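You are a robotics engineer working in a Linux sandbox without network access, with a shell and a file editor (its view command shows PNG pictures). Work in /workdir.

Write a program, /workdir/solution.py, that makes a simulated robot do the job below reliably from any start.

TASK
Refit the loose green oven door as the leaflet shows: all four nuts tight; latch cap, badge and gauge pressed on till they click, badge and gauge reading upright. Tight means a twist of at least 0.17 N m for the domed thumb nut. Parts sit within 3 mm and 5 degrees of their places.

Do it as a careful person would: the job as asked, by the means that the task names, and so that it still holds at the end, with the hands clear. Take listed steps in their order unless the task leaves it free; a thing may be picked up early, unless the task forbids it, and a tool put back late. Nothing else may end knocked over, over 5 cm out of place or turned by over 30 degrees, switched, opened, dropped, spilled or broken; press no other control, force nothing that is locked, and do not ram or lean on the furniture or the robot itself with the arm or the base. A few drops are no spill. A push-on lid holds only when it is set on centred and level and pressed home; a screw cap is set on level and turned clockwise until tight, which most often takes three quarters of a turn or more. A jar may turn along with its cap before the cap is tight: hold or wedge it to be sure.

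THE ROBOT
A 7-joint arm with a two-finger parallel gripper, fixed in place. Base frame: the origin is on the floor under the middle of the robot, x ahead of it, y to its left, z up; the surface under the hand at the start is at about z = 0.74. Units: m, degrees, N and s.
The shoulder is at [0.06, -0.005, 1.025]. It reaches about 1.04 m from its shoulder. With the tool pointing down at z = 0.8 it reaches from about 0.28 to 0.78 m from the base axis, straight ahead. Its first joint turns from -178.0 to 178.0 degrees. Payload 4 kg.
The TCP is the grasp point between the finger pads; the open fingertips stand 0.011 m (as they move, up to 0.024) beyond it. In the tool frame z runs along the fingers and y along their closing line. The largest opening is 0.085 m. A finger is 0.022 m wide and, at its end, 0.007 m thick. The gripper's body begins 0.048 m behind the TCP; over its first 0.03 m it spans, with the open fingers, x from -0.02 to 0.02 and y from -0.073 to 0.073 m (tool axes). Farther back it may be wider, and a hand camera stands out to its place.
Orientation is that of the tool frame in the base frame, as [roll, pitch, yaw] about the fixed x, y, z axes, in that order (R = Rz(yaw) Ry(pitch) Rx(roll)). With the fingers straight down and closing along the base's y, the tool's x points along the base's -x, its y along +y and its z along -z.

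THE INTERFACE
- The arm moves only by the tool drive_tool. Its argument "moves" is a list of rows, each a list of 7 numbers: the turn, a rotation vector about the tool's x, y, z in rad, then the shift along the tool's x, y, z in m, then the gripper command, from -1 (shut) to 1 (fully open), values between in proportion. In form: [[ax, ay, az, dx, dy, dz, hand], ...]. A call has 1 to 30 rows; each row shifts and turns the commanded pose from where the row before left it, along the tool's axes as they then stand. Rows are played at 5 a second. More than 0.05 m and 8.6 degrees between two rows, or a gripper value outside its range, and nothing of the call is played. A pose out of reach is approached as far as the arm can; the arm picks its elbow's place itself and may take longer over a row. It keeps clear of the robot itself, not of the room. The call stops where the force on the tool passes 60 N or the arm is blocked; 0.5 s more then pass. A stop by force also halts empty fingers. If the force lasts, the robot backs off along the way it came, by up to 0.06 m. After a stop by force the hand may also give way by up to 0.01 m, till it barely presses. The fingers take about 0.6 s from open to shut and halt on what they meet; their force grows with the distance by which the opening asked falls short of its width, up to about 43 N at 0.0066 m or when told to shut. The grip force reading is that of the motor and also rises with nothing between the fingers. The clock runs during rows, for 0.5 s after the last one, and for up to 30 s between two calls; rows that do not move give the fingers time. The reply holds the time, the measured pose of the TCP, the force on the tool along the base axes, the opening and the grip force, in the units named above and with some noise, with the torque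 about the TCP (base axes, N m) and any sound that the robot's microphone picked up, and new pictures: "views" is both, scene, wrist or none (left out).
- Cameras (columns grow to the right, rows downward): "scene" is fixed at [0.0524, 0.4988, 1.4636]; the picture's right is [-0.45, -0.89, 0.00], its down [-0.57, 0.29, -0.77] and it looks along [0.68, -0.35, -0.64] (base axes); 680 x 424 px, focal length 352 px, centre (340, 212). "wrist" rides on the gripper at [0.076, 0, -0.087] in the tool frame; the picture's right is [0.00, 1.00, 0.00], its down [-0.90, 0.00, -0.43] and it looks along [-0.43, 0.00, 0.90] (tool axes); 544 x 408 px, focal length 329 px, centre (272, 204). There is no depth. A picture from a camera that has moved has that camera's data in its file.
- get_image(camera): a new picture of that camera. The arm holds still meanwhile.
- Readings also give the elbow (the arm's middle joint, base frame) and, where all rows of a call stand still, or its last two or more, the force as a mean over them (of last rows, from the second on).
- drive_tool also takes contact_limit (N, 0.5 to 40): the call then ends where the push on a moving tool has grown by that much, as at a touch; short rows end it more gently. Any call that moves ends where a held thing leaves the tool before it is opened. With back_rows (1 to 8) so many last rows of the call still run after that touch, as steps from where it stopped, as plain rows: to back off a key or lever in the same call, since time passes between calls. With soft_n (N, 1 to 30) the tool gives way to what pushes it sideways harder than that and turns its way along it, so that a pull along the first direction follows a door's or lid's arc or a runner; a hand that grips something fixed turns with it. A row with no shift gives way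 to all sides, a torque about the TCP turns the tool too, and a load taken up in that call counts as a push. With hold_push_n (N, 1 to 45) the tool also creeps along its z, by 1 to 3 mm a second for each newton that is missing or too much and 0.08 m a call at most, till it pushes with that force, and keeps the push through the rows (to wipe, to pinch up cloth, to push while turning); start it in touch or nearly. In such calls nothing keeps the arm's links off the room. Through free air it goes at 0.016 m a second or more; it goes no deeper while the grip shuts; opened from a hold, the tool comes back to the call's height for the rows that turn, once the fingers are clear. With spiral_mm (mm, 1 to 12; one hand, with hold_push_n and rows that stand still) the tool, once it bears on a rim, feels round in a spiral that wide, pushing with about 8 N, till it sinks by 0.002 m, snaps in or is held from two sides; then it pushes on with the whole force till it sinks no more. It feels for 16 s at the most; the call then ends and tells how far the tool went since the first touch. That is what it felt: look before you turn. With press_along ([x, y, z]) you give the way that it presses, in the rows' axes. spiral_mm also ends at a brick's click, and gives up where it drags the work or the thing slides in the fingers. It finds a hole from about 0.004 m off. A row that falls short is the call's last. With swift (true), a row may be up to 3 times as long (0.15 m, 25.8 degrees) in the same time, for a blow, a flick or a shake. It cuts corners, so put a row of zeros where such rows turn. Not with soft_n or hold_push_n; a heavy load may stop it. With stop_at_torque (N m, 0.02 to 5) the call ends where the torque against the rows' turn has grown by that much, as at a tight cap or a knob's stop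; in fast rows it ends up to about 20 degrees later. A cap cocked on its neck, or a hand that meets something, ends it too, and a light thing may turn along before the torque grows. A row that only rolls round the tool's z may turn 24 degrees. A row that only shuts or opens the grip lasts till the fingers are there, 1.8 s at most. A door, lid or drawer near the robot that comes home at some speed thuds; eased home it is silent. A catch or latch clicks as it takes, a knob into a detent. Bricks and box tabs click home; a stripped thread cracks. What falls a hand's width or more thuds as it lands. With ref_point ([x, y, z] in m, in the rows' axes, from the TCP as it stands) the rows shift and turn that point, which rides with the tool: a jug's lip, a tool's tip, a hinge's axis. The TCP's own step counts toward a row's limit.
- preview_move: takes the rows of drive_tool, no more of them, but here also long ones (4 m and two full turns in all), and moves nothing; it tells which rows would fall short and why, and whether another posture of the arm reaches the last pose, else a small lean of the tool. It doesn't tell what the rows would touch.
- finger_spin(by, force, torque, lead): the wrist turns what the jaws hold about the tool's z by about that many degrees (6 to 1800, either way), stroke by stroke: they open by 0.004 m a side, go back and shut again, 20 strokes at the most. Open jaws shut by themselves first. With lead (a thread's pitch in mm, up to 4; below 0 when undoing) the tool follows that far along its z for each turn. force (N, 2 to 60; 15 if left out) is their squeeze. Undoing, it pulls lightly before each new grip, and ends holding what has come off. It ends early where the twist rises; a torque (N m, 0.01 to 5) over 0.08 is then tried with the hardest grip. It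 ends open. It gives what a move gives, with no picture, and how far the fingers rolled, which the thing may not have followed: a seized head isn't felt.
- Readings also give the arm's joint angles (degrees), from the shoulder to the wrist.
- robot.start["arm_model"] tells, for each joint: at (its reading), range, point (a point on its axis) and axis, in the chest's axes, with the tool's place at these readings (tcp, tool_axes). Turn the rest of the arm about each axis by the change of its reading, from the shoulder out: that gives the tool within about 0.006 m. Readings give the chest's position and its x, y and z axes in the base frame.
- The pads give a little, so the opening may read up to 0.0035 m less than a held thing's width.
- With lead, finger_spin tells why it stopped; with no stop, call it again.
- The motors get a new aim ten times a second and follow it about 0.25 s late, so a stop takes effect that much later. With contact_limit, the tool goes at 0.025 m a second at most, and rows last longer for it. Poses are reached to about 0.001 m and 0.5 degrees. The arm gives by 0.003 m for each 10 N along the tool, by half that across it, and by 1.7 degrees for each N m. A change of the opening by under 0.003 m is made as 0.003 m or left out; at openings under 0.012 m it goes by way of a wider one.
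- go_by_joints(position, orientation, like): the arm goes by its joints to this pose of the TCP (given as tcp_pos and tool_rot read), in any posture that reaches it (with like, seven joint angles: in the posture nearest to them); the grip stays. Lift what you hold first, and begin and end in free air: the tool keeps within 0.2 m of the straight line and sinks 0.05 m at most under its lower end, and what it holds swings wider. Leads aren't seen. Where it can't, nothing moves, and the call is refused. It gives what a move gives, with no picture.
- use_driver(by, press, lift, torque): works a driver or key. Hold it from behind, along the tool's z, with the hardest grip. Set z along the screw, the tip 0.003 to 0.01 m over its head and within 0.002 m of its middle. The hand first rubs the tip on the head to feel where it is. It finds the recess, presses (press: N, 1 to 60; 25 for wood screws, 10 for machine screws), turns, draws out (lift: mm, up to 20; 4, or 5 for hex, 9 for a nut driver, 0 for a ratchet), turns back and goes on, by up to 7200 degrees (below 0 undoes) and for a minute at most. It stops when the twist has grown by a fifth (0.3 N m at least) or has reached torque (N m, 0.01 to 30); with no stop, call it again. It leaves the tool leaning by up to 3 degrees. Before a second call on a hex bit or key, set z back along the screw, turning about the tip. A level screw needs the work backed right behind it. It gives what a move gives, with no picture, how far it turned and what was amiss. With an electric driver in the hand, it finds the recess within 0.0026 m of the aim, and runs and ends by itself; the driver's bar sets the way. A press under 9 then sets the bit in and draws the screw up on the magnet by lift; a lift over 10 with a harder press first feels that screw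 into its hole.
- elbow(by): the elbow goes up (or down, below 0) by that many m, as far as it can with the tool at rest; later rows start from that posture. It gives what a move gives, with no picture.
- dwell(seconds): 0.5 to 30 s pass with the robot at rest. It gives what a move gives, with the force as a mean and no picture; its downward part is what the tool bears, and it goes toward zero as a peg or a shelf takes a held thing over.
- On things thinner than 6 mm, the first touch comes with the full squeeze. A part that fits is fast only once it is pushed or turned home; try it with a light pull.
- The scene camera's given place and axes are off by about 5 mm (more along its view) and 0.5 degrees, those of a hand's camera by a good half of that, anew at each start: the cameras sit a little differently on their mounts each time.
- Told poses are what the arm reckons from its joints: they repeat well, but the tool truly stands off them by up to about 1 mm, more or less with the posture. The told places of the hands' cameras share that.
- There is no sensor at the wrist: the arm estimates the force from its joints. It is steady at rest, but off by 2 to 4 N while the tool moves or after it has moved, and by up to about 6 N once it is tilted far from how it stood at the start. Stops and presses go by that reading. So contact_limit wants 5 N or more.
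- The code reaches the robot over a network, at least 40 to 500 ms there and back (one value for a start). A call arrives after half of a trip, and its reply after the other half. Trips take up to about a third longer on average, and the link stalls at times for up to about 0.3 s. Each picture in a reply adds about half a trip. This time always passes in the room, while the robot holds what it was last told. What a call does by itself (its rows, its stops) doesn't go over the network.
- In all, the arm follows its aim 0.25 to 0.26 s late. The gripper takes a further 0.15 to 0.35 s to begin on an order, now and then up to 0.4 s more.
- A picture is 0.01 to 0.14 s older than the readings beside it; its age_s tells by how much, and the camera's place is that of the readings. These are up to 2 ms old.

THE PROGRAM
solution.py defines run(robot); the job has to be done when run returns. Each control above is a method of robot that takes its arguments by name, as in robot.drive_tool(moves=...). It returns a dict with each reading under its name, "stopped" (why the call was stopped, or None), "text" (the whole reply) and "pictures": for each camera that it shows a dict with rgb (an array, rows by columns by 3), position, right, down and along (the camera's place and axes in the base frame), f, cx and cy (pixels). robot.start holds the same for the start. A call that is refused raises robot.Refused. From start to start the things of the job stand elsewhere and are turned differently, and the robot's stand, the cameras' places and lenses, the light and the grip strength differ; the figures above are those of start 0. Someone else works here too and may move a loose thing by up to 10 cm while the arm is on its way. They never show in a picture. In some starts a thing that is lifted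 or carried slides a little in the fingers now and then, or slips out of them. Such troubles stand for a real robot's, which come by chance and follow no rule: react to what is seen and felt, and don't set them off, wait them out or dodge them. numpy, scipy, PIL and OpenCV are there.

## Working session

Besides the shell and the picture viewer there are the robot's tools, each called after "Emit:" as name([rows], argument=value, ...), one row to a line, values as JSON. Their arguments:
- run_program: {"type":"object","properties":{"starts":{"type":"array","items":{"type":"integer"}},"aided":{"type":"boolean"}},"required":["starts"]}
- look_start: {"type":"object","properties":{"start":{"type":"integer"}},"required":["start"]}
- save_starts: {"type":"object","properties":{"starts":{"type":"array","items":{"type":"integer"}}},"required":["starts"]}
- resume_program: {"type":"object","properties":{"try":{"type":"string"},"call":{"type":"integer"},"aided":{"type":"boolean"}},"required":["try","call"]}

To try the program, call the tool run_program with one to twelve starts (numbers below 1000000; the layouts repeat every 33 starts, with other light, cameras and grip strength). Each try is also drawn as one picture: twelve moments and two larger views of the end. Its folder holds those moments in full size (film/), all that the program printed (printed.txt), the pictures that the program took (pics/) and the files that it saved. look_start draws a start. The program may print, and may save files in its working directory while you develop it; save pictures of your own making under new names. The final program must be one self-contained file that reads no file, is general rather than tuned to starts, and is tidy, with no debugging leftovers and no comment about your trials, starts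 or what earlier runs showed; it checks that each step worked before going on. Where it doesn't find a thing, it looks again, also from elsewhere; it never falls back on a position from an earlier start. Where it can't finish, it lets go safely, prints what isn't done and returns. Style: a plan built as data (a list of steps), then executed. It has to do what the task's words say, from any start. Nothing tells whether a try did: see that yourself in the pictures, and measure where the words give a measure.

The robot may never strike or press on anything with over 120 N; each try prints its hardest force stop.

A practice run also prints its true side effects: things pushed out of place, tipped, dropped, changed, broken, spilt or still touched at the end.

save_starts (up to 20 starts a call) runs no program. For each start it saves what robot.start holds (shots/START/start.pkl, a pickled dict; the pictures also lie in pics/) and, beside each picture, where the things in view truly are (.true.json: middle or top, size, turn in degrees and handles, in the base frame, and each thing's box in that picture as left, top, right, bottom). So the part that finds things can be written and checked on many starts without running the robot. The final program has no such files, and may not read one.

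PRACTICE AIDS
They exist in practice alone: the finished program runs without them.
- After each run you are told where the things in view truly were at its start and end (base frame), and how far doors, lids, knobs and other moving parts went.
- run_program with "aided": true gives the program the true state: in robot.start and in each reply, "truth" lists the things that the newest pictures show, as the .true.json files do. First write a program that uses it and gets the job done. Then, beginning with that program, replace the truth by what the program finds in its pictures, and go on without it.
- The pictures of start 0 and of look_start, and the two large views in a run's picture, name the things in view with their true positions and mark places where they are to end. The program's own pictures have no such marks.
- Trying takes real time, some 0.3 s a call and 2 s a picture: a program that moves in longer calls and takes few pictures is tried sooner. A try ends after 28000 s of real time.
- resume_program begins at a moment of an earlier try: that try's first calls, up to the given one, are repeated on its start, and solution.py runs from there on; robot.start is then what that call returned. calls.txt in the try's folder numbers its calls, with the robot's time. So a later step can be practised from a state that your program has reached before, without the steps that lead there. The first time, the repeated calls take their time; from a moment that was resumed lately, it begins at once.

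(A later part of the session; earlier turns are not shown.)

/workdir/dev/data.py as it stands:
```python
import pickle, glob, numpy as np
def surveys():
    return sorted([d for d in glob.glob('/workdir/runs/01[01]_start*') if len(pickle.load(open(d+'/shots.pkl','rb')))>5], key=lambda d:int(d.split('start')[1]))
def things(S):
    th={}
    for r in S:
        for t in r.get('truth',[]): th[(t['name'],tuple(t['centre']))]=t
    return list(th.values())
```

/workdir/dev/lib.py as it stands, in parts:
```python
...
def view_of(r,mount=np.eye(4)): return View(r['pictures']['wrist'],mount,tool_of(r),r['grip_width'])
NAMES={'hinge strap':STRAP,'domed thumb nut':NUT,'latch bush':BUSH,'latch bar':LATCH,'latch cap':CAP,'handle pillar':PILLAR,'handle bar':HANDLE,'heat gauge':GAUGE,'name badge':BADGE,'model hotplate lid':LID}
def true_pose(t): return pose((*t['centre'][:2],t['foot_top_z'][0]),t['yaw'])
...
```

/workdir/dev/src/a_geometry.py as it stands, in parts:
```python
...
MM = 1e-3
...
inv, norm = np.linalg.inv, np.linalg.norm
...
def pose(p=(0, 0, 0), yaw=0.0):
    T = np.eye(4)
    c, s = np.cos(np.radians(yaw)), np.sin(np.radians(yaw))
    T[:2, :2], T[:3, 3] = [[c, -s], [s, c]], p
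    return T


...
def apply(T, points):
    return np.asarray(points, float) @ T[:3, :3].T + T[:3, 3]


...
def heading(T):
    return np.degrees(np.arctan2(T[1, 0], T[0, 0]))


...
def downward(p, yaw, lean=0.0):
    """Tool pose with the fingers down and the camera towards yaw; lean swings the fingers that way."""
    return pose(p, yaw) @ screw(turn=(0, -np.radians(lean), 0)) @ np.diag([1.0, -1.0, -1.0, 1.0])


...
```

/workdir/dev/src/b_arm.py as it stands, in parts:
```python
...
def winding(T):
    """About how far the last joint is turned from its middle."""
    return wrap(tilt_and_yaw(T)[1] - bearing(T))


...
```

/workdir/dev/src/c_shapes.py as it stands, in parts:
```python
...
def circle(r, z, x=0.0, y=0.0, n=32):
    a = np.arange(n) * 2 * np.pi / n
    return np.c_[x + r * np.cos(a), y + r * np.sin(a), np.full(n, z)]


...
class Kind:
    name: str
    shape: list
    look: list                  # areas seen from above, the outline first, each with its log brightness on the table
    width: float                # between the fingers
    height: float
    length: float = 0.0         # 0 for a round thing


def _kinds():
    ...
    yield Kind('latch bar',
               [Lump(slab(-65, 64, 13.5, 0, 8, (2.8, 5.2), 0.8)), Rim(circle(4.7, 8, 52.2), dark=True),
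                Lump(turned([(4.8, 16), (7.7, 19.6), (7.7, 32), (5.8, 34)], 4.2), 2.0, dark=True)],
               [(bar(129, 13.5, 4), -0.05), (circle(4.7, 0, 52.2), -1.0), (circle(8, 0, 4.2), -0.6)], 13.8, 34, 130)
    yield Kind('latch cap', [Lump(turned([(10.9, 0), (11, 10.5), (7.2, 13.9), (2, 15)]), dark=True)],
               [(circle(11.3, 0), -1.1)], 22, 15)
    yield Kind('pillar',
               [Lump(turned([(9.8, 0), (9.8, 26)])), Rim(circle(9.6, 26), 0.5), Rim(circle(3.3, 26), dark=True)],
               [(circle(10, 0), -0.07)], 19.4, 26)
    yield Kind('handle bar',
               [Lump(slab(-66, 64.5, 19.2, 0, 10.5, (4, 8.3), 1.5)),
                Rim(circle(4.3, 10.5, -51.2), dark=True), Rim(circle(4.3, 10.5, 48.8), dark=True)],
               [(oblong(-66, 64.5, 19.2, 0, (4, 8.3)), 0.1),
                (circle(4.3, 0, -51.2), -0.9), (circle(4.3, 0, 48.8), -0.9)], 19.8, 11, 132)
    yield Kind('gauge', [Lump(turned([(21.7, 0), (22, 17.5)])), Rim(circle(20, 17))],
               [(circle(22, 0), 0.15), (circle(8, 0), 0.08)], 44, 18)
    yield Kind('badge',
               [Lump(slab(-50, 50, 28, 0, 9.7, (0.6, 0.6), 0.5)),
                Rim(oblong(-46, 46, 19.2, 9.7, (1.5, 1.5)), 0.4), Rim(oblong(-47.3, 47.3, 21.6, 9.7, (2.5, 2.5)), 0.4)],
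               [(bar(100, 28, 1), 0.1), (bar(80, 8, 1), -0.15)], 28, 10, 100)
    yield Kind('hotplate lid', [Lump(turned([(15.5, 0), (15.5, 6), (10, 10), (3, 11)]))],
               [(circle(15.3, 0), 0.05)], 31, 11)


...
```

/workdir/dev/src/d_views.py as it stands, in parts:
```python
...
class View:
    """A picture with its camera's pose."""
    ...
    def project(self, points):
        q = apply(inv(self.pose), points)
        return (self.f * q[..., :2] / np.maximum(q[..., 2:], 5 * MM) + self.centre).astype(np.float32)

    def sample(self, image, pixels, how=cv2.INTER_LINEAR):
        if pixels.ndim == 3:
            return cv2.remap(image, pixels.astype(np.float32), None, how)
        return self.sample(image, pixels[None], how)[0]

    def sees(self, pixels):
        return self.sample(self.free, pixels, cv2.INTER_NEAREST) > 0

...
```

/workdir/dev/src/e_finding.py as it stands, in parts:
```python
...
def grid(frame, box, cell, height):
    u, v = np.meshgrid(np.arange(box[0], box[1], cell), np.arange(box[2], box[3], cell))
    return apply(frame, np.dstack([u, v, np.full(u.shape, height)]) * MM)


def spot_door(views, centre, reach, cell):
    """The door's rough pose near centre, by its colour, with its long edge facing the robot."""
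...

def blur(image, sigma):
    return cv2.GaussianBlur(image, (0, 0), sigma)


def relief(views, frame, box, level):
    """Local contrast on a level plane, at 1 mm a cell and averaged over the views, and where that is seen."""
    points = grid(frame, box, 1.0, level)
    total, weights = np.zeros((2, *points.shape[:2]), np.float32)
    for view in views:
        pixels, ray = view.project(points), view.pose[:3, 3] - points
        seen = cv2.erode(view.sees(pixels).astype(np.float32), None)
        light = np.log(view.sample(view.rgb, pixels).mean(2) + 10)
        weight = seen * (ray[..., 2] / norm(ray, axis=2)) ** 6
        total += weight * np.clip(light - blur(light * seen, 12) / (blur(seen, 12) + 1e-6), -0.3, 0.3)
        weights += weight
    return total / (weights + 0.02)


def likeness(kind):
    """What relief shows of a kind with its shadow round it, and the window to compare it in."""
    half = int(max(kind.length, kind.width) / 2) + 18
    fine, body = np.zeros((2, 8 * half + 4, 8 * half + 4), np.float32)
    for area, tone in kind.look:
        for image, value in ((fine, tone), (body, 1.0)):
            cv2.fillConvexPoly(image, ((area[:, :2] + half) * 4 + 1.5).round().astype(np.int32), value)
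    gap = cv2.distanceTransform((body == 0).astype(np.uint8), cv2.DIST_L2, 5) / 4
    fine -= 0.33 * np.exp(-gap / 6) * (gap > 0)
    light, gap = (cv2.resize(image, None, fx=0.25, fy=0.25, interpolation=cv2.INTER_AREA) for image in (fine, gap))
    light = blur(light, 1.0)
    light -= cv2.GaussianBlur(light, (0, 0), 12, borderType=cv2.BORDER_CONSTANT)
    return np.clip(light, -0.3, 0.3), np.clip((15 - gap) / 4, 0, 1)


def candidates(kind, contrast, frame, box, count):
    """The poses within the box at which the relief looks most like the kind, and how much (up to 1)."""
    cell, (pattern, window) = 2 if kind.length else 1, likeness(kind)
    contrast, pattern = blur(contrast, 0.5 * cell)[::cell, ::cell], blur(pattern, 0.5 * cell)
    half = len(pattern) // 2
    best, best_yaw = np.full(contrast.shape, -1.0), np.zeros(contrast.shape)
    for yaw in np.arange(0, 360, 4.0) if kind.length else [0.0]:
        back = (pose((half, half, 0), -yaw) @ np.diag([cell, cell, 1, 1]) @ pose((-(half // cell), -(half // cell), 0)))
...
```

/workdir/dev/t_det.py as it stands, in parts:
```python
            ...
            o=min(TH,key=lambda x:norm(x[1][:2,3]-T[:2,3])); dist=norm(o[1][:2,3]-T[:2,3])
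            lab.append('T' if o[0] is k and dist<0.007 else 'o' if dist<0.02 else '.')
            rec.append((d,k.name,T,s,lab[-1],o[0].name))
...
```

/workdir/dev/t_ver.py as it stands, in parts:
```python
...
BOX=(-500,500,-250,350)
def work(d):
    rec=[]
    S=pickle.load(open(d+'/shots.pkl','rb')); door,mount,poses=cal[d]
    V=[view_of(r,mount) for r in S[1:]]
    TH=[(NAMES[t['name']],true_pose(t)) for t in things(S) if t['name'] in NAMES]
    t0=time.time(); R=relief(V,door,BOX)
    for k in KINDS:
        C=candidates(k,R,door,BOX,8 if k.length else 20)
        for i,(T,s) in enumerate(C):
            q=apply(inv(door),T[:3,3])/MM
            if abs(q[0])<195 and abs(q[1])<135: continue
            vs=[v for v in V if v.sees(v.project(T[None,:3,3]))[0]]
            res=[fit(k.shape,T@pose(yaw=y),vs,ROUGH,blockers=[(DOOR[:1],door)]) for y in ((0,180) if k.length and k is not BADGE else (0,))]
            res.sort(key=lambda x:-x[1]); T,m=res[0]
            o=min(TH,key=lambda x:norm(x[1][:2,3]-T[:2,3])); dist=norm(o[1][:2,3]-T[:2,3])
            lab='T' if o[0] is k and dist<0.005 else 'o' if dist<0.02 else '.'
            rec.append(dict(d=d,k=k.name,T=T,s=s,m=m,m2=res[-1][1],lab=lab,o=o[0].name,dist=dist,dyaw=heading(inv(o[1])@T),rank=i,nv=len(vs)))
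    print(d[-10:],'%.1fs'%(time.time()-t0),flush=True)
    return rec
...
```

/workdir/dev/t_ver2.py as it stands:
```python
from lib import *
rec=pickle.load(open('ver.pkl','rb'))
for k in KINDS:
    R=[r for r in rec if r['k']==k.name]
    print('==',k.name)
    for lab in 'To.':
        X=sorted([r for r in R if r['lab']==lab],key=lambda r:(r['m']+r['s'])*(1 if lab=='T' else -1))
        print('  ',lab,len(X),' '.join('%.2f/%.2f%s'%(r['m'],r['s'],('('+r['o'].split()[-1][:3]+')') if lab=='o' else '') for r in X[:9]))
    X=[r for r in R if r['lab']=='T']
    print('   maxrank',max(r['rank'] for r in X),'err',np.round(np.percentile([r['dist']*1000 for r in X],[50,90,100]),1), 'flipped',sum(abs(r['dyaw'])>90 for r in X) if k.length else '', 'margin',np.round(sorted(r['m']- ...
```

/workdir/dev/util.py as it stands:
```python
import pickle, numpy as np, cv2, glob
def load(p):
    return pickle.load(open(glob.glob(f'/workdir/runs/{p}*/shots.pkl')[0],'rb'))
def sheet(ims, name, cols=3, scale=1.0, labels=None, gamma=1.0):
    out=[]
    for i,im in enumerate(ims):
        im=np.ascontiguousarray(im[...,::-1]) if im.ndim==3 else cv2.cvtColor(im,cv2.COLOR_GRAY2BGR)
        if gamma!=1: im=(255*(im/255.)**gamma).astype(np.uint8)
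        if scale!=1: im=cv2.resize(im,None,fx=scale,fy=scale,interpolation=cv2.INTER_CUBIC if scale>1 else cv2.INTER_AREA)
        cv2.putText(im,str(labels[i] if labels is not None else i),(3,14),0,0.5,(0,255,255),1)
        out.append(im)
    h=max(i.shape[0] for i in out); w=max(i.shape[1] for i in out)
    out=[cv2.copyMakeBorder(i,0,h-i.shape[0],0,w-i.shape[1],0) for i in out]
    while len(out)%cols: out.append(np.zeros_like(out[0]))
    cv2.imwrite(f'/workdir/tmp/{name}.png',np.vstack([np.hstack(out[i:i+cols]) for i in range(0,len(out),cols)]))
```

View /workdir/tmp/a.png

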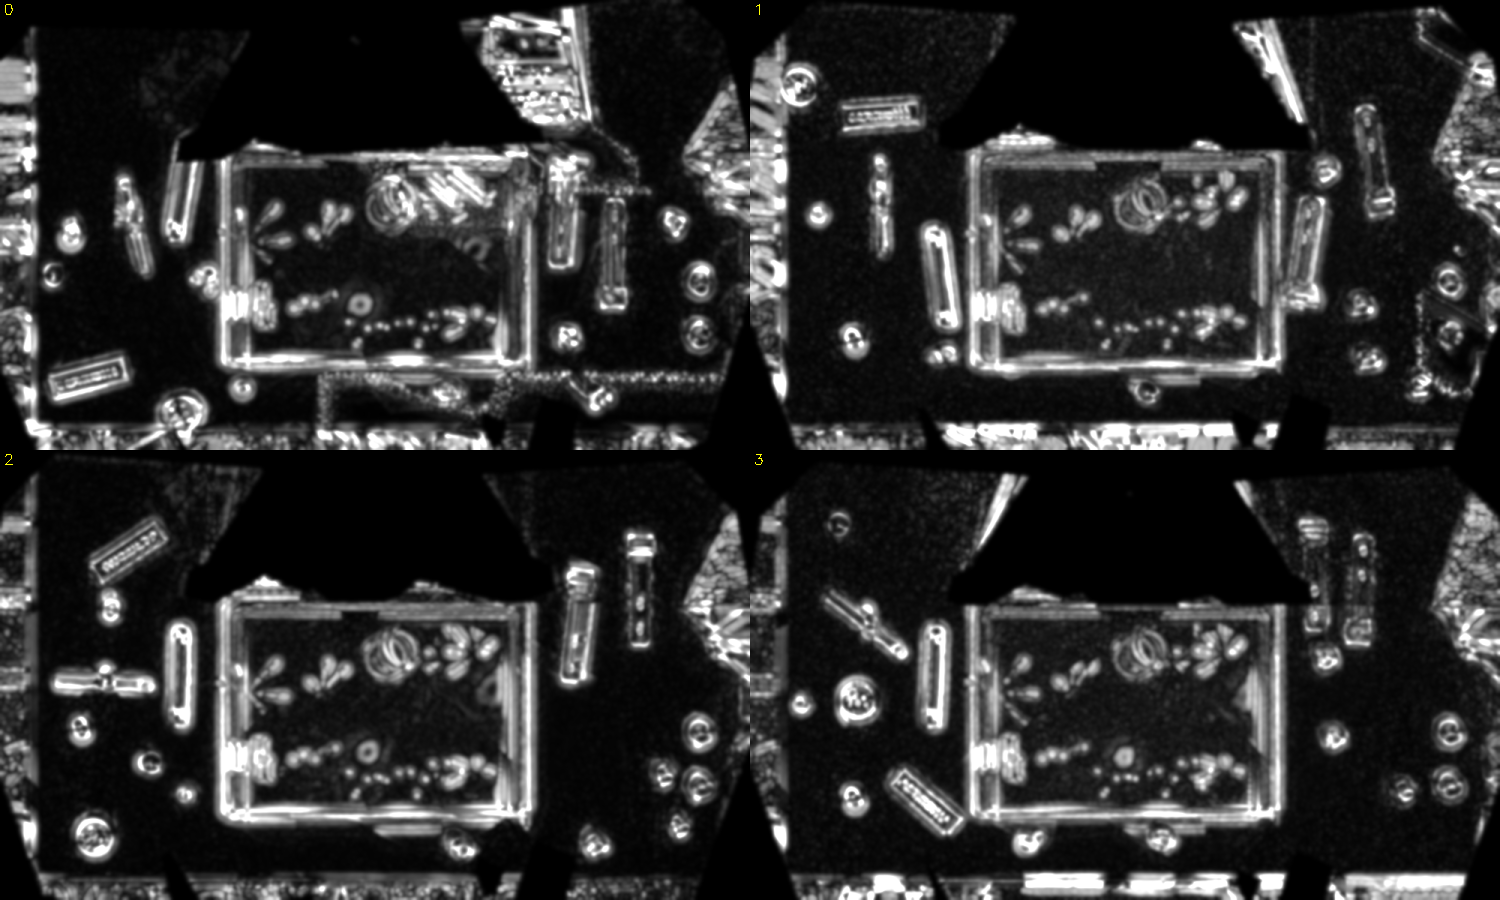

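```bash
cd /workdir/dev; python - <<'E'
s=open('src/e_finding.py').read()
i=s.index('def blur(')
s=s[:i]+'''def blur(image, sigma):
    return cv2.GaussianBlur(image, (0, 0), sigma)


def flattened(views, points, fine, coarse):
    """Each view's local contrast on a level plane, and its weight there."""
    contrast, weights = np.zeros((2, len(views), *points.shape[:2]), np.float32)
    for i, view in enumerate(views):
        pixels, ray = view.project(points), view.pose[:3, 3] - points
        seen = cv2.erode(view.sees(pixels).astype(np.float32), None)
        light = np.log(view.sample(view.rgb, pixels).mean(2) + 10) * seen
        contrast[i] = blur(light, fine) / (blur(seen, fine) + 1e-6) - blur(light, coarse) / (blur(seen, coarse) + 1e-6)
        weights[i] = seen * (ray[..., 2] / norm(ray, axis=2)) ** 3
    return contrast, weights


def relief(views, points):
    """Local contrast on a level plane, averaged over the views."""
    contrast, weights = flattened(views, points, 0.4, 12)
    return (contrast.clip(-0.3, 0.3) * weights ** 2).sum(0) / ((weights ** 2).sum(0) + 0.02)


def parallax(views, points):
    """How much the views disagree about a level plane: they do where a thing stands on it."""
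    contrast, weights = flattened(views, points, 1.3, 5)
    contrast, total = contrast.clip(-0.2, 0.2), weights.sum(0) + 1e-6
    mean = (contrast * weights).sum(0) / total
    spread = ((contrast - mean) ** 2 * weights).sum(0) / (total - (weights ** 2).sum(0) / total + 1e-3)
    return np.sqrt(blur(spread, 2) / (0.15 * blur(mean ** 2, 2) + 4e-4)).clip(0, 2.5) / 2.5


def likeness(kind):
    """What relief and parallax show of a kind with its shadow round it, and the window to compare them in."""
    half = int(max(kind.length, kind.width) / 2) + 18
    light, body = np.zeros((2, 8 * half + 4, 8 * half + 4), np.float32)
    for area, tone in kind.look:
        for image, value in ((light, tone), (body, 1.0)):
            cv2.fillConvexPoly(image, ((area[:, :2] + half) * 4 + 1.5).round().astype(np.int32), value)
    gap = cv2.distanceTransform((body == 0).astype(np.uint8), cv2.DIST_L2, 5) / 4
    light -= 0.33 * np.exp(-gap / 6) * (gap > 0)
    light, gap = (cv2.resize(image, None, fx=0.25, fy=0.25, interpolation=cv2.INTER_AREA) for image in (light, gap))
    light = blur(light, 1.0) - cv2.GaussianBlur(light, (0, 0), 12, borderType=cv2.BORDER_CONSTANT)
    return light.clip(-0.3, 0.3), 0.7 * (1 - gap / 7).clip(0, 1), ((15 - gap) / 4).clip(0, 1)


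def correlation(image, pattern, window):
    window = window / window.sum()
    pattern = pattern - (pattern * window).sum()
    shared, mean, square = (cv2.filter2D(part, -1, kernel, borderType=cv2.BORDER_CONSTANT)
                            for part, kernel in ((image, pattern * window), (image, window), (image ** 2, window)))
    own = (pattern ** 2 * window).sum()
    return shared / np.sqrt(own * (np.maximum(square - mean ** 2, 0) + 0.1 * own))


def candidates(kind, maps, frame, box, count):
    """The poses within the box at which relief and parallax look most like the kind, and how much."""
    cell, images = 3 if kind.length else 1, likeness(kind)
    maps, half = [blur(image, 0.5 * cell)[::cell, ::cell] for image in maps], len(images[0]) // 2
    images, scores = [blur(image, 0.5 * cell) for image in images], []
    yaws = np.arange(0, 360, 5.0) if kind.length else [0.0]
    for yaw in yaws:
        back = pose((half, half, 0), -yaw) @ np.diag([cell, cell, 1, 1]) @ pose((-(half // cell), -(half // cell), 0))
        light, body, window = (cv2.warpAffine(image, back[:2, [0, 1, 3]], (2 * (half // cell) + 1,) * 2,
                                              flags=cv2.INTER_LINEAR | cv2.WARP_INVERSE_MAP) for image in images)
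        scores.append(correlation(maps[0], light, window) + 0.6 * correlation(maps[1], body, window))
    best, turn, found = np.max(scores, 0), np.argmax(scores, 0), []
    for _ in range(count):
        row, column = np.unravel_index(best.argmax(), best.shape)
        where = np.array([box[0] + column * cell, box[2] + row * cell, 0]) * MM
        found.append((frame @ pose(where, yaws[turn[row, column]]), float(best.max())))
        cv2.circle(best, (int(column), int(row)), int(max(14, kind.length / 4) / cell), -1.0, -1)
    return found


'''
open('src/e_finding.py','w').write(s)
s=open('src/c_shapes.py').read()
s=s.replace("[(circle(10, 0), -0.07)], 19.4, 26)","[(circle(14, 0), -0.15), (circle(9.8, 0), 0.15), (circle(3.3, 0), -0.9)], 19.4, 26, level=26)")
s=s.replace("(circle(8, 0), 0.08)], 44, 18)","(circle(8, 0), 0.08)], 44, 18, level=17)")
s=s.replace("    length: float = 0.0         # 0 for a round thing\n","    length: float = 0.0         # 0 for a round thing\n    level: float = 8.0          # the height at which it has that look\n")
open('src/c_shapes.py','w').write(s)
s=open('t_ver.py').read()
s=s.replace("R=relief(V,door,BOX)","R={l:relief(V,grid(door,BOX,1.0,l)) for l in (8,17,26)}; D=parallax(V,grid(door,BOX,1.0,0))").replace("candidates(k,R,door,BOX,8 if k.length else 20)","candidates(k,(R[k.level],D),door,BOX,6 if k.length else 20 if k is NUT else 8)")
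s=s.replace("res.sort(key=lambda x:-x[1]); T,m=res[0]","res.sort(key=lambda x:-x[1]); m=res[0][1]; T=T if k is NUT else res[0][0]").replace("dist<0.005","dist<0.007")
open('t_ver.py','w').write(s)
E
python t_ver.py | tr '\n' ' '; python t_ver2.py
```

```text
010_start4 17.7s 010_start0 18.9s 010_start6 17.2s 010_start1 22.4s 011_start7 20.8s 11_start10 18.0s 011_start9 16.9s 10_start13 19.6s 11_start15 19.2s 11_start18 23.1s 11_start17 19.0s 11_start22 17.2s 11_start25 18.7s 11_start34 17.0s 10_start32 19.4s 11_start38 16.1s == hinge strap
   T 31 0.48/0.93 0.52/0.91 0.60/0.96 0.59/0.97 0.56/1.00 0.64/0.95 0.60/1.00 0.52/1.08 0.62/1.00
   o 9 0.24/1.01(bar) 0.24/1.01(bar) 0.24/0.97(bar) 0.19/1.00(bar) 0.22/0.96(bar) 0.21/0.96(bar) 0.22/0.96(bar) 0.22/0.95(bar) 0.24/0.92(bar)
   . 56 0.40/0.98 0.38/0.97 0.39/0.96 0.39/0.96 0.37/0.97 0.38/0.94 0.22/1.08 0.30/1.00 0.32/0.97
   maxrank 5 err [0.9 1.6 2. ] flipped 0 margin [0.14 0.16 0.18 0.18 0.2 ]
== nut
   T 63 0.14/0.87 0.31/0.74 0.32/0.76 0.29/0.88 0.23/0.96 0.34/0.89 0.34/0.93 0.34/0.94 0.27/1.02
   o 53 0.23/1.07(pil) 0.20/1.04(pil) 0.25/0.98(pil) 0.18/1.03(pil) 0.34/0.88(bus) 0.17/1.02(pil) 0.23/0.96(pil) 0.20/0.98(pil) 0.24/0.91(pil)
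   . 140 0.25/0.84 0.13/0.90 0.22/0.78 0.19/0.81 0.21/0.79 0.16/0.84 0.22/0.78 0.23/0.76 0.12/0.87
   maxrank 10 err [2.7 4.5 5.7] flipped  margin [0. 0. 0. 0. 0.]
== latch bush
   T 16 0.56/1.02 0.51/1.22 0.59/1.16 0.43/1.33 0.60/1.25 0.55/1.30 0.56/1.31 0.53/1.35 0.60/1.28
   o 36 0.46/0.85(cap) 0.45/0.83(cap) 0.47/0.80(cap) 0.43/0.82(cap) 0.47/0.79(cap) 0.43/0.82(cap) 0.46/0.78(cap) 0.43/0.80(cap) 0.42/0.80(cap)
   . 73 0.27/1.10 0.28/1.08 0.26/1.09 0.25/1.08 0.24/1.09 0.26/1.06 0.22/1.09 0.29/1.01 0.28/1.00
   maxrank 1 err [0.7 1.5 2.2] flipped  margin [0. 0. 0. 0. 0.]
== latch bar
   T 16 0.50/0.85 0.49/0.96 0.50/1.06 0.42/1.15 0.47/1.10 0.44/1.14 0.54/1.06 0.52/1.08 0.52/1.09
   o 20 0.15/0.68(cap) 0.23/0.59(bad) 0.12/0.70(cap) 0.13/0.69(nut) 0.12/0.69(nut) 0.11/0.70(cap) 0.17/0.62(str) 0.11/0.66(cap) 0.14/0.63(pil)
   . 57 0.25/0.78 0.32/0.64 0.25/0.70 0.25/0.68 0.28/0.64 0.28/0.63 0.26/0.65 0.16/0.75 0.29/0.62
   maxrank 0 err [1.1 2.3 2.6] flipped 0 margin [0.07 0.09 0.09 0.11 0.11]
== latch cap
   T 16 0.59/0.87 0.57/0.91 0.57/0.94 0.49/1.07 0.43/1.15 0.53/1.07 0.56/1.05 0.51/1.11 0.54/1.10
   o 30 0.45/1.32(bus) 0.42/1.25(bus) 0.41/1.06(bus) 0.43/1.04(bus) 0.37/1.09(bus) 0.44/1.02(bus) 0.32/1.14(bus) 0.41/1.01(bus) 0.43/0.89(bus)
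   . 82 0.21/1.09 0.29/1.00 0.21/1.06 0.26/1.01 0.20/1.06 0.27/0.98 0.24/1.01 0.24/0.99 0.23/0.99
   maxrank 5 err [0.6 1.1 1.7] flipped  margin [0. 0. 0. 0. 0.]
== pillar
   T 32 0.44/0.79 0.51/0.72 0.43/0.85 0.49/0.83 0.50/0.83 0.51/0.83 0.48/0.88 0.40/0.98 0.52/0.87
   o 60 0.16/1.01(nut) 0.17/0.98(nut) 0.18/0.96(nut) 0.17/0.93(nut) 0.20/0.90(nut) 0.19/0.91(nut) 0.18/0.89(nut) 0.22/0.85(nut) 0.20/0.86(nut)
   . 36 0.27/0.70 0.22/0.74 0.19/0.77 0.15/0.80 0.13/0.79 0.16/0.76 0.19/0.72 0.14/0.77 0.20/0.68
   maxrank 6 err [0.8 1.4 2. ] flipped  margin [0. 0. 0. 0. 0.]
== handle bar
   T 16 0.50/0.83 0.42/0.92 0.47/0.90 0.44/0.94 0.47/1.03 0.46/1.04 0.50/1.02 0.51/1.04 0.48/1.10
   o 5 0.33/0.69(bar) 0.28/0.74(bar) 0.38/0.61(bar) 0.23/0.64(bar) 0.11/0.62(lid)
   . 75 0.43/0.71 0.40/0.71 0.39/0.71 0.34/0.75 0.43/0.65 0.36/0.69 0.32/0.73 0.33/0.72 0.34/0.70
   maxrank 0 err [1.1 2.  2.2] flipped 0 margin [0.01 0.01 0.01 0.01 0.01]
== gauge
   T 16 0.30/0.90 0.30/0.91 0.51/0.74 0.46/0.80 0.48/0.91 0.35/1.05 0.34/1.08 0.40/1.03 0.48/0.95
   o 37 0.19/0.70(lid) 0.20/0.69(lid) 0.17/0.71(lid) 0.17/0.70(lid) 0.15/0.72(lid) 0.18/0.69(lid) 0.19/0.68(lid) 0.18/0.68(lid) 0.19/0.66(lid)
   . 61 0.19/0.88 0.18/0.72 0.19/0.69 0.18/0.70 0.18/0.69 0.16/0.71 0.19/0.67 0.14/0.72 0.15/0.71
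   maxrank 0 err [0.7 1.7 3.2] flipped  margin [0. 0. 0. 0. 0.]
== badge
   T 16 0.45/1.11 0.51/1.10 0.53/1.10 0.39/1.25 0.50/1.16 0.50/1.16 0.49/1.19 0.53/1.16 0.48/1.23
   o 4 0.28/0.68(bar) 0.26/0.68(bar) 0.28/0.64(bar) 0.29/0.62(bar)
   . 76 0.37/0.83 0.35/0.85 0.34/0.85 0.39/0.79 0.36/0.83 0.40/0.76 0.26/0.90 0.35/0.79 0.34/0.79
   maxrank 0 err [0.8 1.6 2.3] flipped 10 margin [0. 0. 0. 0. 0.]
== hotplate lid
   T 31 0.28/1.04 0.39/1.04 0.32/1.12 0.41/1.03 0.38/1.08 0.39/1.07 0.39/1.08 0.43/1.04 0.43/1.04
   o 53 0.20/0.99(nut) 0.25/0.91(pil) 0.23/0.90(nut) 0.28/0.84(nut) 0.17/0.95(pil) 0.15/0.95(pil) 0.20/0.90(pil) 0.17/0.91(pil) 0.32/0.76(nut)
   . 43 0.25/0.86 0.19/0.91 0.19/0.88 0.23/0.83 0.21/0.82 0.24/0.79 0.22/0.80 0.20/0.80 0.23/0.77
   maxrank 1 err [1.7 2.5 2.8] flipped  margin [0. 0. 0. 0. 0.]
```

```bash
cd /workdir/dev; cat > t_var.py <<'E'
from lib import *
from multiprocessing import Pool
cv2.setNumThreads(1)
cal=pickle.load(open('cal.pkl','rb'))
BOX=(-480,480,-230,350)
def even(c,s,e): return c/np.sqrt(blur(c*c,s)+e*e)
VAR={'plain':lambda R:R,'hp4':lambda R:R-blur(R,4),'hp4n':lambda R:even(R-blur(R,4),5,0.03),'hp6n':lambda R:even(R-blur(R,6),8,0.04),'n':lambda R:even(R,6,0.05)}
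def work(d):
    S=pickle.load(open(d+'/shots.pkl','rb')); door,mount,poses=cal[d]
    V=[view_of(r,mount) for r in S[1:]]
    TH=[(NAMES[t['name']],true_pose(t)) for t in things(S) if t['name'] in NAMES]
    R={l:relief(V,grid(door,BOX,1.0,l)) for l in (8,17,26)}; out={}
    global likeness
    orig=likeness
    for name,f in VAR.items():
        likeness=lambda k:(f(orig(k)[0]),*orig(k)[1:])
        for k in KINDS:
            C=candidates(k,(f(R[k.level]),R[8]*0),door,BOX,14)
            t=[];fl=[]
            for kk,T in TH:
                if kk is k: t.append(max([s for U,s in C if norm(U[:2,3]-T[:2,3])<0.008]+[0]))
            for U,s in C:
                q=apply(inv(door),U[:3,3])/MM
                if not(abs(q[0])<195 and abs(q[1])<135) and all(norm(U[:2,3]-T[:2,3])>0.02 for kk,T in TH): fl.append(s)
            out[name,k.name]=(min(t),max(fl+[0]))
    likeness=orig
    return out
with Pool(2) as p: res=p.map(work,surveys())
for k in KINDS:
    print(k.name)
    for n in VAR:
        x=np.array([r[n,k.name] for r in res]); print('   %6s'%n,np.sort(x[:,0]-x[:,1])[:6].round(2),'true',np.sort(x[:,0])[[0,1,8]].round(2),'false',x[:,1].max().round(2))
E
time python t_var.py
```

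```text
hinge strap
    plain [-0.62  0.11  0.14  0.14  0.15  0.17] true [0.   0.76 0.83] false 0.69
      hp4 [-0.27 -0.03 -0.03  0.    0.    0.02] true [0.   0.26 0.32] false 0.3
     hp4n [-0.53 -0.03 -0.01  0.    0.01  0.04] true [0.   0.51 0.62] false 0.63
     hp6n [-0.59 -0.03  0.01  0.02  0.03  0.06] true [0.   0.58 0.72] false 0.68
        n [-0.73  0.1   0.11  0.11  0.11  0.14] true [0.   0.82 0.87] false 0.73
nut
    plain [-0.55 -0.13 -0.05 -0.02  0.01  0.02] true [0.   0.42 0.63] false 0.58
      hp4 [-0.44 -0.09 -0.06 -0.02  0.02  0.03] true [0.   0.34 0.51] false 0.52
     hp4n [-0.49 -0.44 -0.06 -0.05 -0.01 -0.01] true [0.   0.   0.54] false 0.58
     hp6n [-0.55 -0.5  -0.02  0.01  0.03  0.04] true [0.   0.   0.62] false 0.62
        n [-0.59 -0.54 -0.03 -0.02  0.06  0.08] true [0.   0.   0.66] false 0.6
latch bush
    plain [-0.07  0.08  0.09  0.11  0.13  0.14] true [0.6  0.72 0.79] false 0.71
      hp4 [0.08 0.08 0.11 0.11 0.12 0.13] true [0.57 0.57 0.63] false 0.53
     hp4n [0.1  0.13 0.16 0.18 0.2  0.2 ] true [0.6  0.62 0.68] false 0.52
     hp6n [0.03 0.11 0.13 0.16 0.2  0.2 ] true [0.58 0.64 0.74] false 0.62
        n [0.04 0.1  0.14 0.14 0.15 0.15] true [0.64 0.7  0.76] false 0.65
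latch bar
    plain [0.13 0.15 0.15 0.17 0.19 0.2 ] true [0.61 0.62 0.71] false 0.54
      hp4 [0.06 0.09 0.1  0.11 0.13 0.14] true [0.46 0.48 0.53] false 0.42
     hp4n [0.07 0.07 0.09 0.15 0.15 0.16] true [0.53 0.56 0.63] false 0.48
     hp6n [0.08 0.09 0.1  0.15 0.16 0.19] true [0.57 0.61 0.69] false 0.52
        n [0.06 0.07 0.12 0.13 0.14 0.15] true [0.56 0.58 0.66] false 0.51
latch cap
    plain [0.14 0.15 0.16 0.18 0.19 0.2 ] true [0.84 0.86 0.9 ] false 0.72
      hp4 [0.07 0.11 0.12 0.12 0.14 0.14] true [0.46 0.46 0.53] false 0.39
     hp4n [0.12 0.13 0.14 0.16 0.17 0.18] true [0.67 0.69 0.78] false 0.61
     hp6n [0.12 0.13 0.14 0.18 0.19 0.19] true [0.77 0.79 0.88] false 0.69
        n [0.14 0.14 0.15 0.15 0.18 0.18] true [0.86 0.86 0.93] false 0.78
pillar
    plain [0.09 0.1  0.11 0.11 0.12 0.14] true [0.51 0.51 0.62] false 0.52
      hp4 [0.11 0.12 0.15 0.16 0.19 0.19] true [0.56 0.58 0.63] false 0.56
     hp4n [0.14 0.16 0.19 0.2  0.2  0.22] true [0.56 0.59 0.64] false 0.54
     hp6n [0.14 0.19 0.2  0.22 0.22 0.25] true [0.6  0.65 0.71] false 0.57
        n [0.04 0.06 0.09 0.09 0.1  0.12] true [0.5  0.5  0.61] false 0.53
handle bar
    plain [0.17 0.18 0.19 0.22 0.24 0.24] true [0.8  0.8  0.84] false 0.64
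      hp4 [0.14 0.18 0.18 0.19 0.21 0.22] true [0.64 0.64 0.69] false 0.5
     hp4n [0.1  0.11 0.13 0.14 0.17 0.17] true [0.69 0.71 0.76] false 0.64
     hp6n [0.15 0.16 0.17 0.19 0.2  0.21] true [0.78 0.79 0.83] false 0.65
        n [0.16 0.18 0.22 0.23 0.26 0.26] true [0.82 0.82 0.86] false 0.67
gauge
    plain [0.12 0.15 0.25 0.28 0.29 0.33] true [0.53 0.54 0.79] false 0.46
      hp4 [0.18 0.2  0.26 0.3  0.3  0.31] true [0.43 0.46 0.58] false 0.28
     hp4n [0.19 0.21 0.23 0.27 0.28 0.28] true [0.54 0.57 0.65] false 0.39
     hp6n [0.18 0.2  0.21 0.27 0.28 0.29] true [0.56 0.59 0.72] false 0.45
        n [0.11 0.13 0.26 0.26 0.27 0.28] true [0.58 0.59 0.81] false 0.49
badge
    plain [0.17 0.21 0.22 0.22 0.23 0.24] true [0.75 0.76 0.8 ] false 0.59
      hp4 [0.14 0.14 0.17 0.18 0.19 0.2 ] true [0.66 0.66 0.72] false 0.54
     hp4n [0.15 0.15 0.18 0.19 0.19 0.21] true [0.72 0.73 0.78] false 0.6
     hp6n [0.17 0.18 0.2  0.22 0.23 0.24] true [0.78 0.78 0.84] false 0.62
        n [0.2  0.23 0.24 0.25 0.27 0.27] true [0.78 0.79 0.84] false 0.59
hotplate lid
    plain [-0.58  0.13  0.14  0.17  0.19  0.19] true [0.   0.69 0.74] false 0.58
      hp4 [-0.35  0.25  0.26  0.27  0.29  0.29] true [0.   0.61 0.63] false 0.4
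     hp4n [-0.42  0.22  0.23  0.24  0.25  0.25] true [0.   0.64 0.69] false 0.44
     hp6n [-0.48  0.21  0.23  0.25  0.25  0.28] true [0.   0.71 0.76] false 0.51
        n [-0.58  0.13  0.18  0.19  0.2   0.2 ] true [0.   0.71 0.77] false 0.58
real	7m13.348s
user	11m33.741s
sys	0m2.969s
```

```bash
cd /workdir/dev; cat lay.py | head -20; cat > t_leaf.py <<'E'
from lib import *
import json
rows=[];W=[];other={}
for s in range(33):
    th=[]
    for f in glob.glob(f'/workdir/shots/{s}/pics/*.true.json'):
        j=json.load(open(f)); th+=j if isinstance(j,list) else j.get('things',[])
    door=[t for t in th if t['name']=='loose oven door']
    if not door: print('no door',s); continue
    D=true_pose(door[0])
    for t in th:
        if t['name'] not in NAMES and t['name']!='loose oven door':
            q=inv(D)@true_pose(t); other.setdefault((t['name'],tuple(t['size'])),[]).append([*(q[:2,3]*1000),heading(q),t['foot_top_z'][1]*1000-740])
    W.append([winding(downward(apply(D,(u*MM,v*MM,.06)),heading(D)+90)) for u,v in((139,75),(139,-75),(-107,-60),(-121,25),(25,-85),(30,-15))])
for k,v in other.items(): v=np.array(v); print(k,len(v),v.min(0).round(),v.max(0).round())
W=np.array(W); print(W.min(0).round(),W.max(0).round())
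im=[]
for s in range(40):
    S=pickle.load(open(f'/workdir/shots/{s}/start.pkl','rb')); v=View(S['pictures']['scene'])
    D,m=spot_door([v],(0.35,0.05),850,8); px=v.project(grid(D,(-450,450,-215,300),5,0)); c=v.sample(v.rgb,px)
    print(s,int(100*(c.min(2)>225).mean()),end=' | ')
E
python t_leaf.py; ls /workdir/runs/008_start8/film
```

```text
import json,pickle,numpy as np,cv2
def truth(s):
    th={}
    for c in ['scene','wrist']:
        for t in json.load(open(f'/workdir/shots/{s}/pics/000_{c}.true.json'))['things']:
            th[(t['name'],tuple(t['centre']))]=t
    return list(th.values())
if __name__=='__main__':
  for s in range(40):
    d=pickle.load(open(f'/workdir/shots/{s}/start.pkl','rb'))
    T=truth(s)
    door=[t for t in T if t['name']=='loose oven door']
    r=[(np.hypot(*t['centre'][:2]),t['name']) for t in T if 'model' not in t['name'] and t['name'] not in('leaflet','loose oven door')]
    print(s,len(r),d['tcp_pos'],[round(j) for j in d['joint angles']],door and (door[0]['centre'],door[0]['yaw']),'%.2f %s'%min(r),'%.2f %s'%max(r), [ (t['centre'],t['yaw']) for t in T if t['name']=='leaflet'])
no door 3
no door 4
no door 6
no door 7
no door 9
no door 11
no door 17
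no door 18
('leaflet', (0.42, 0.193, 0.265)) 20 [-72. 250.  -2. 265.] [ 44. 270.   2. 265.]
[ -2.  -3. -30. -27. -17. -14.] [26. 37. -4. -5. 21. 17.]
0 8 | 1 0 | 2 0 | 3 0 | 4 0 | 5 0 | 6 0 | 7 0 | 8 3 | 9 0 | 10 0 | 11 0 | 12 0 | 13 0 | 14 0 | 15 0 | 16 0 | 17 0 | 18 0 | 19 0 | 20 13 | 21 0 | 22 0 | 23 0 | 24 0 | 25 0 | 26 0 | 27 0 | 28 0 | 29 0 | 30 0 | 31 0 | 32 0 | 33 0 | 34 0 | 35 0 | 36 0 | 37 0 | 38 0 | 39 0 | 00_0s.png
01_16s.png
02_28s.png
03_39s.png
04_55s.png
05_67s.png
06_142s.png
07_164s.png
08_184s.png
09_207s.png
10_230s.png
11_247s.png
```

```bash
cd /workdir/dev; python - <<'E'
from lib import *
import glob
fs=sorted(glob.glob('/workdir/runs/008_start8/film/*.png'))
ims=[cv2.imread(f)[...,::-1] for f in fs[2:8]]
print(ims[0].shape)
sheet(ims,'a',3,520/ims[0].shape[1])
cal=pickle.load(open('cal.pkl','rb'))
o={}
for d in surveys():
    S=pickle.load(open(d+'/shots.pkl','rb')); D=cal[d][0]
    for t in things(S):
        if (t['name'] not in NAMES or 'lid' in t['name']) and t['name']!='loose oven door':
            q=inv(D)@true_pose(t); o.setdefault((t['name'],tuple(t['size'])),[]).append([*(q[:2,3]*1000),heading(q),t['foot_top_z'][1]*1000-740])
for k,v in o.items(): v=np.array(v); print(k,len(v),v.min(0).round(),v.max(0).round())
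E
```

```text
(400, 640, 3)
('model hotplate lid', (0.031, 0.031, 0.011)) 32 [429. -96.   2.  11.] [431. -24.   3.  11.]
('leaflet', (0.42, 0.193, 0.265)) 16 [-69. 257.  -2. 265.] [ 77. 277.   2. 265.]
('model wallpaper wall', (0.25, 0.007, 0.196)) 16 [534. 140.  -0. 201.] [536. 142.   0. 201.]
('model unit carcass', (0.058, 0.047, 0.073)) 4 [508. -64.   3.  73.] [509. -63.   3.  73.]
('model tile panel', (0.19, 0.006, 0.131)) 15 [534.  94.  -0. 136.] [537.  97.   0. 136.]
('model worktop', (0.058, 0.051, 0.008)) 2 [ 508. -151.    3.    8.] [ 509. -150.    3.    8.]
('slotted panel stand', (0.18, 0.08, 0.024)) 2 [535. 116.  -0.  24.] [535. 118.  -0.  24.]
('model range', (0.133, 0.051, 0.077)) 1 [555.  20.  -0.  77.] [555.  20.  -0.  77.]
```

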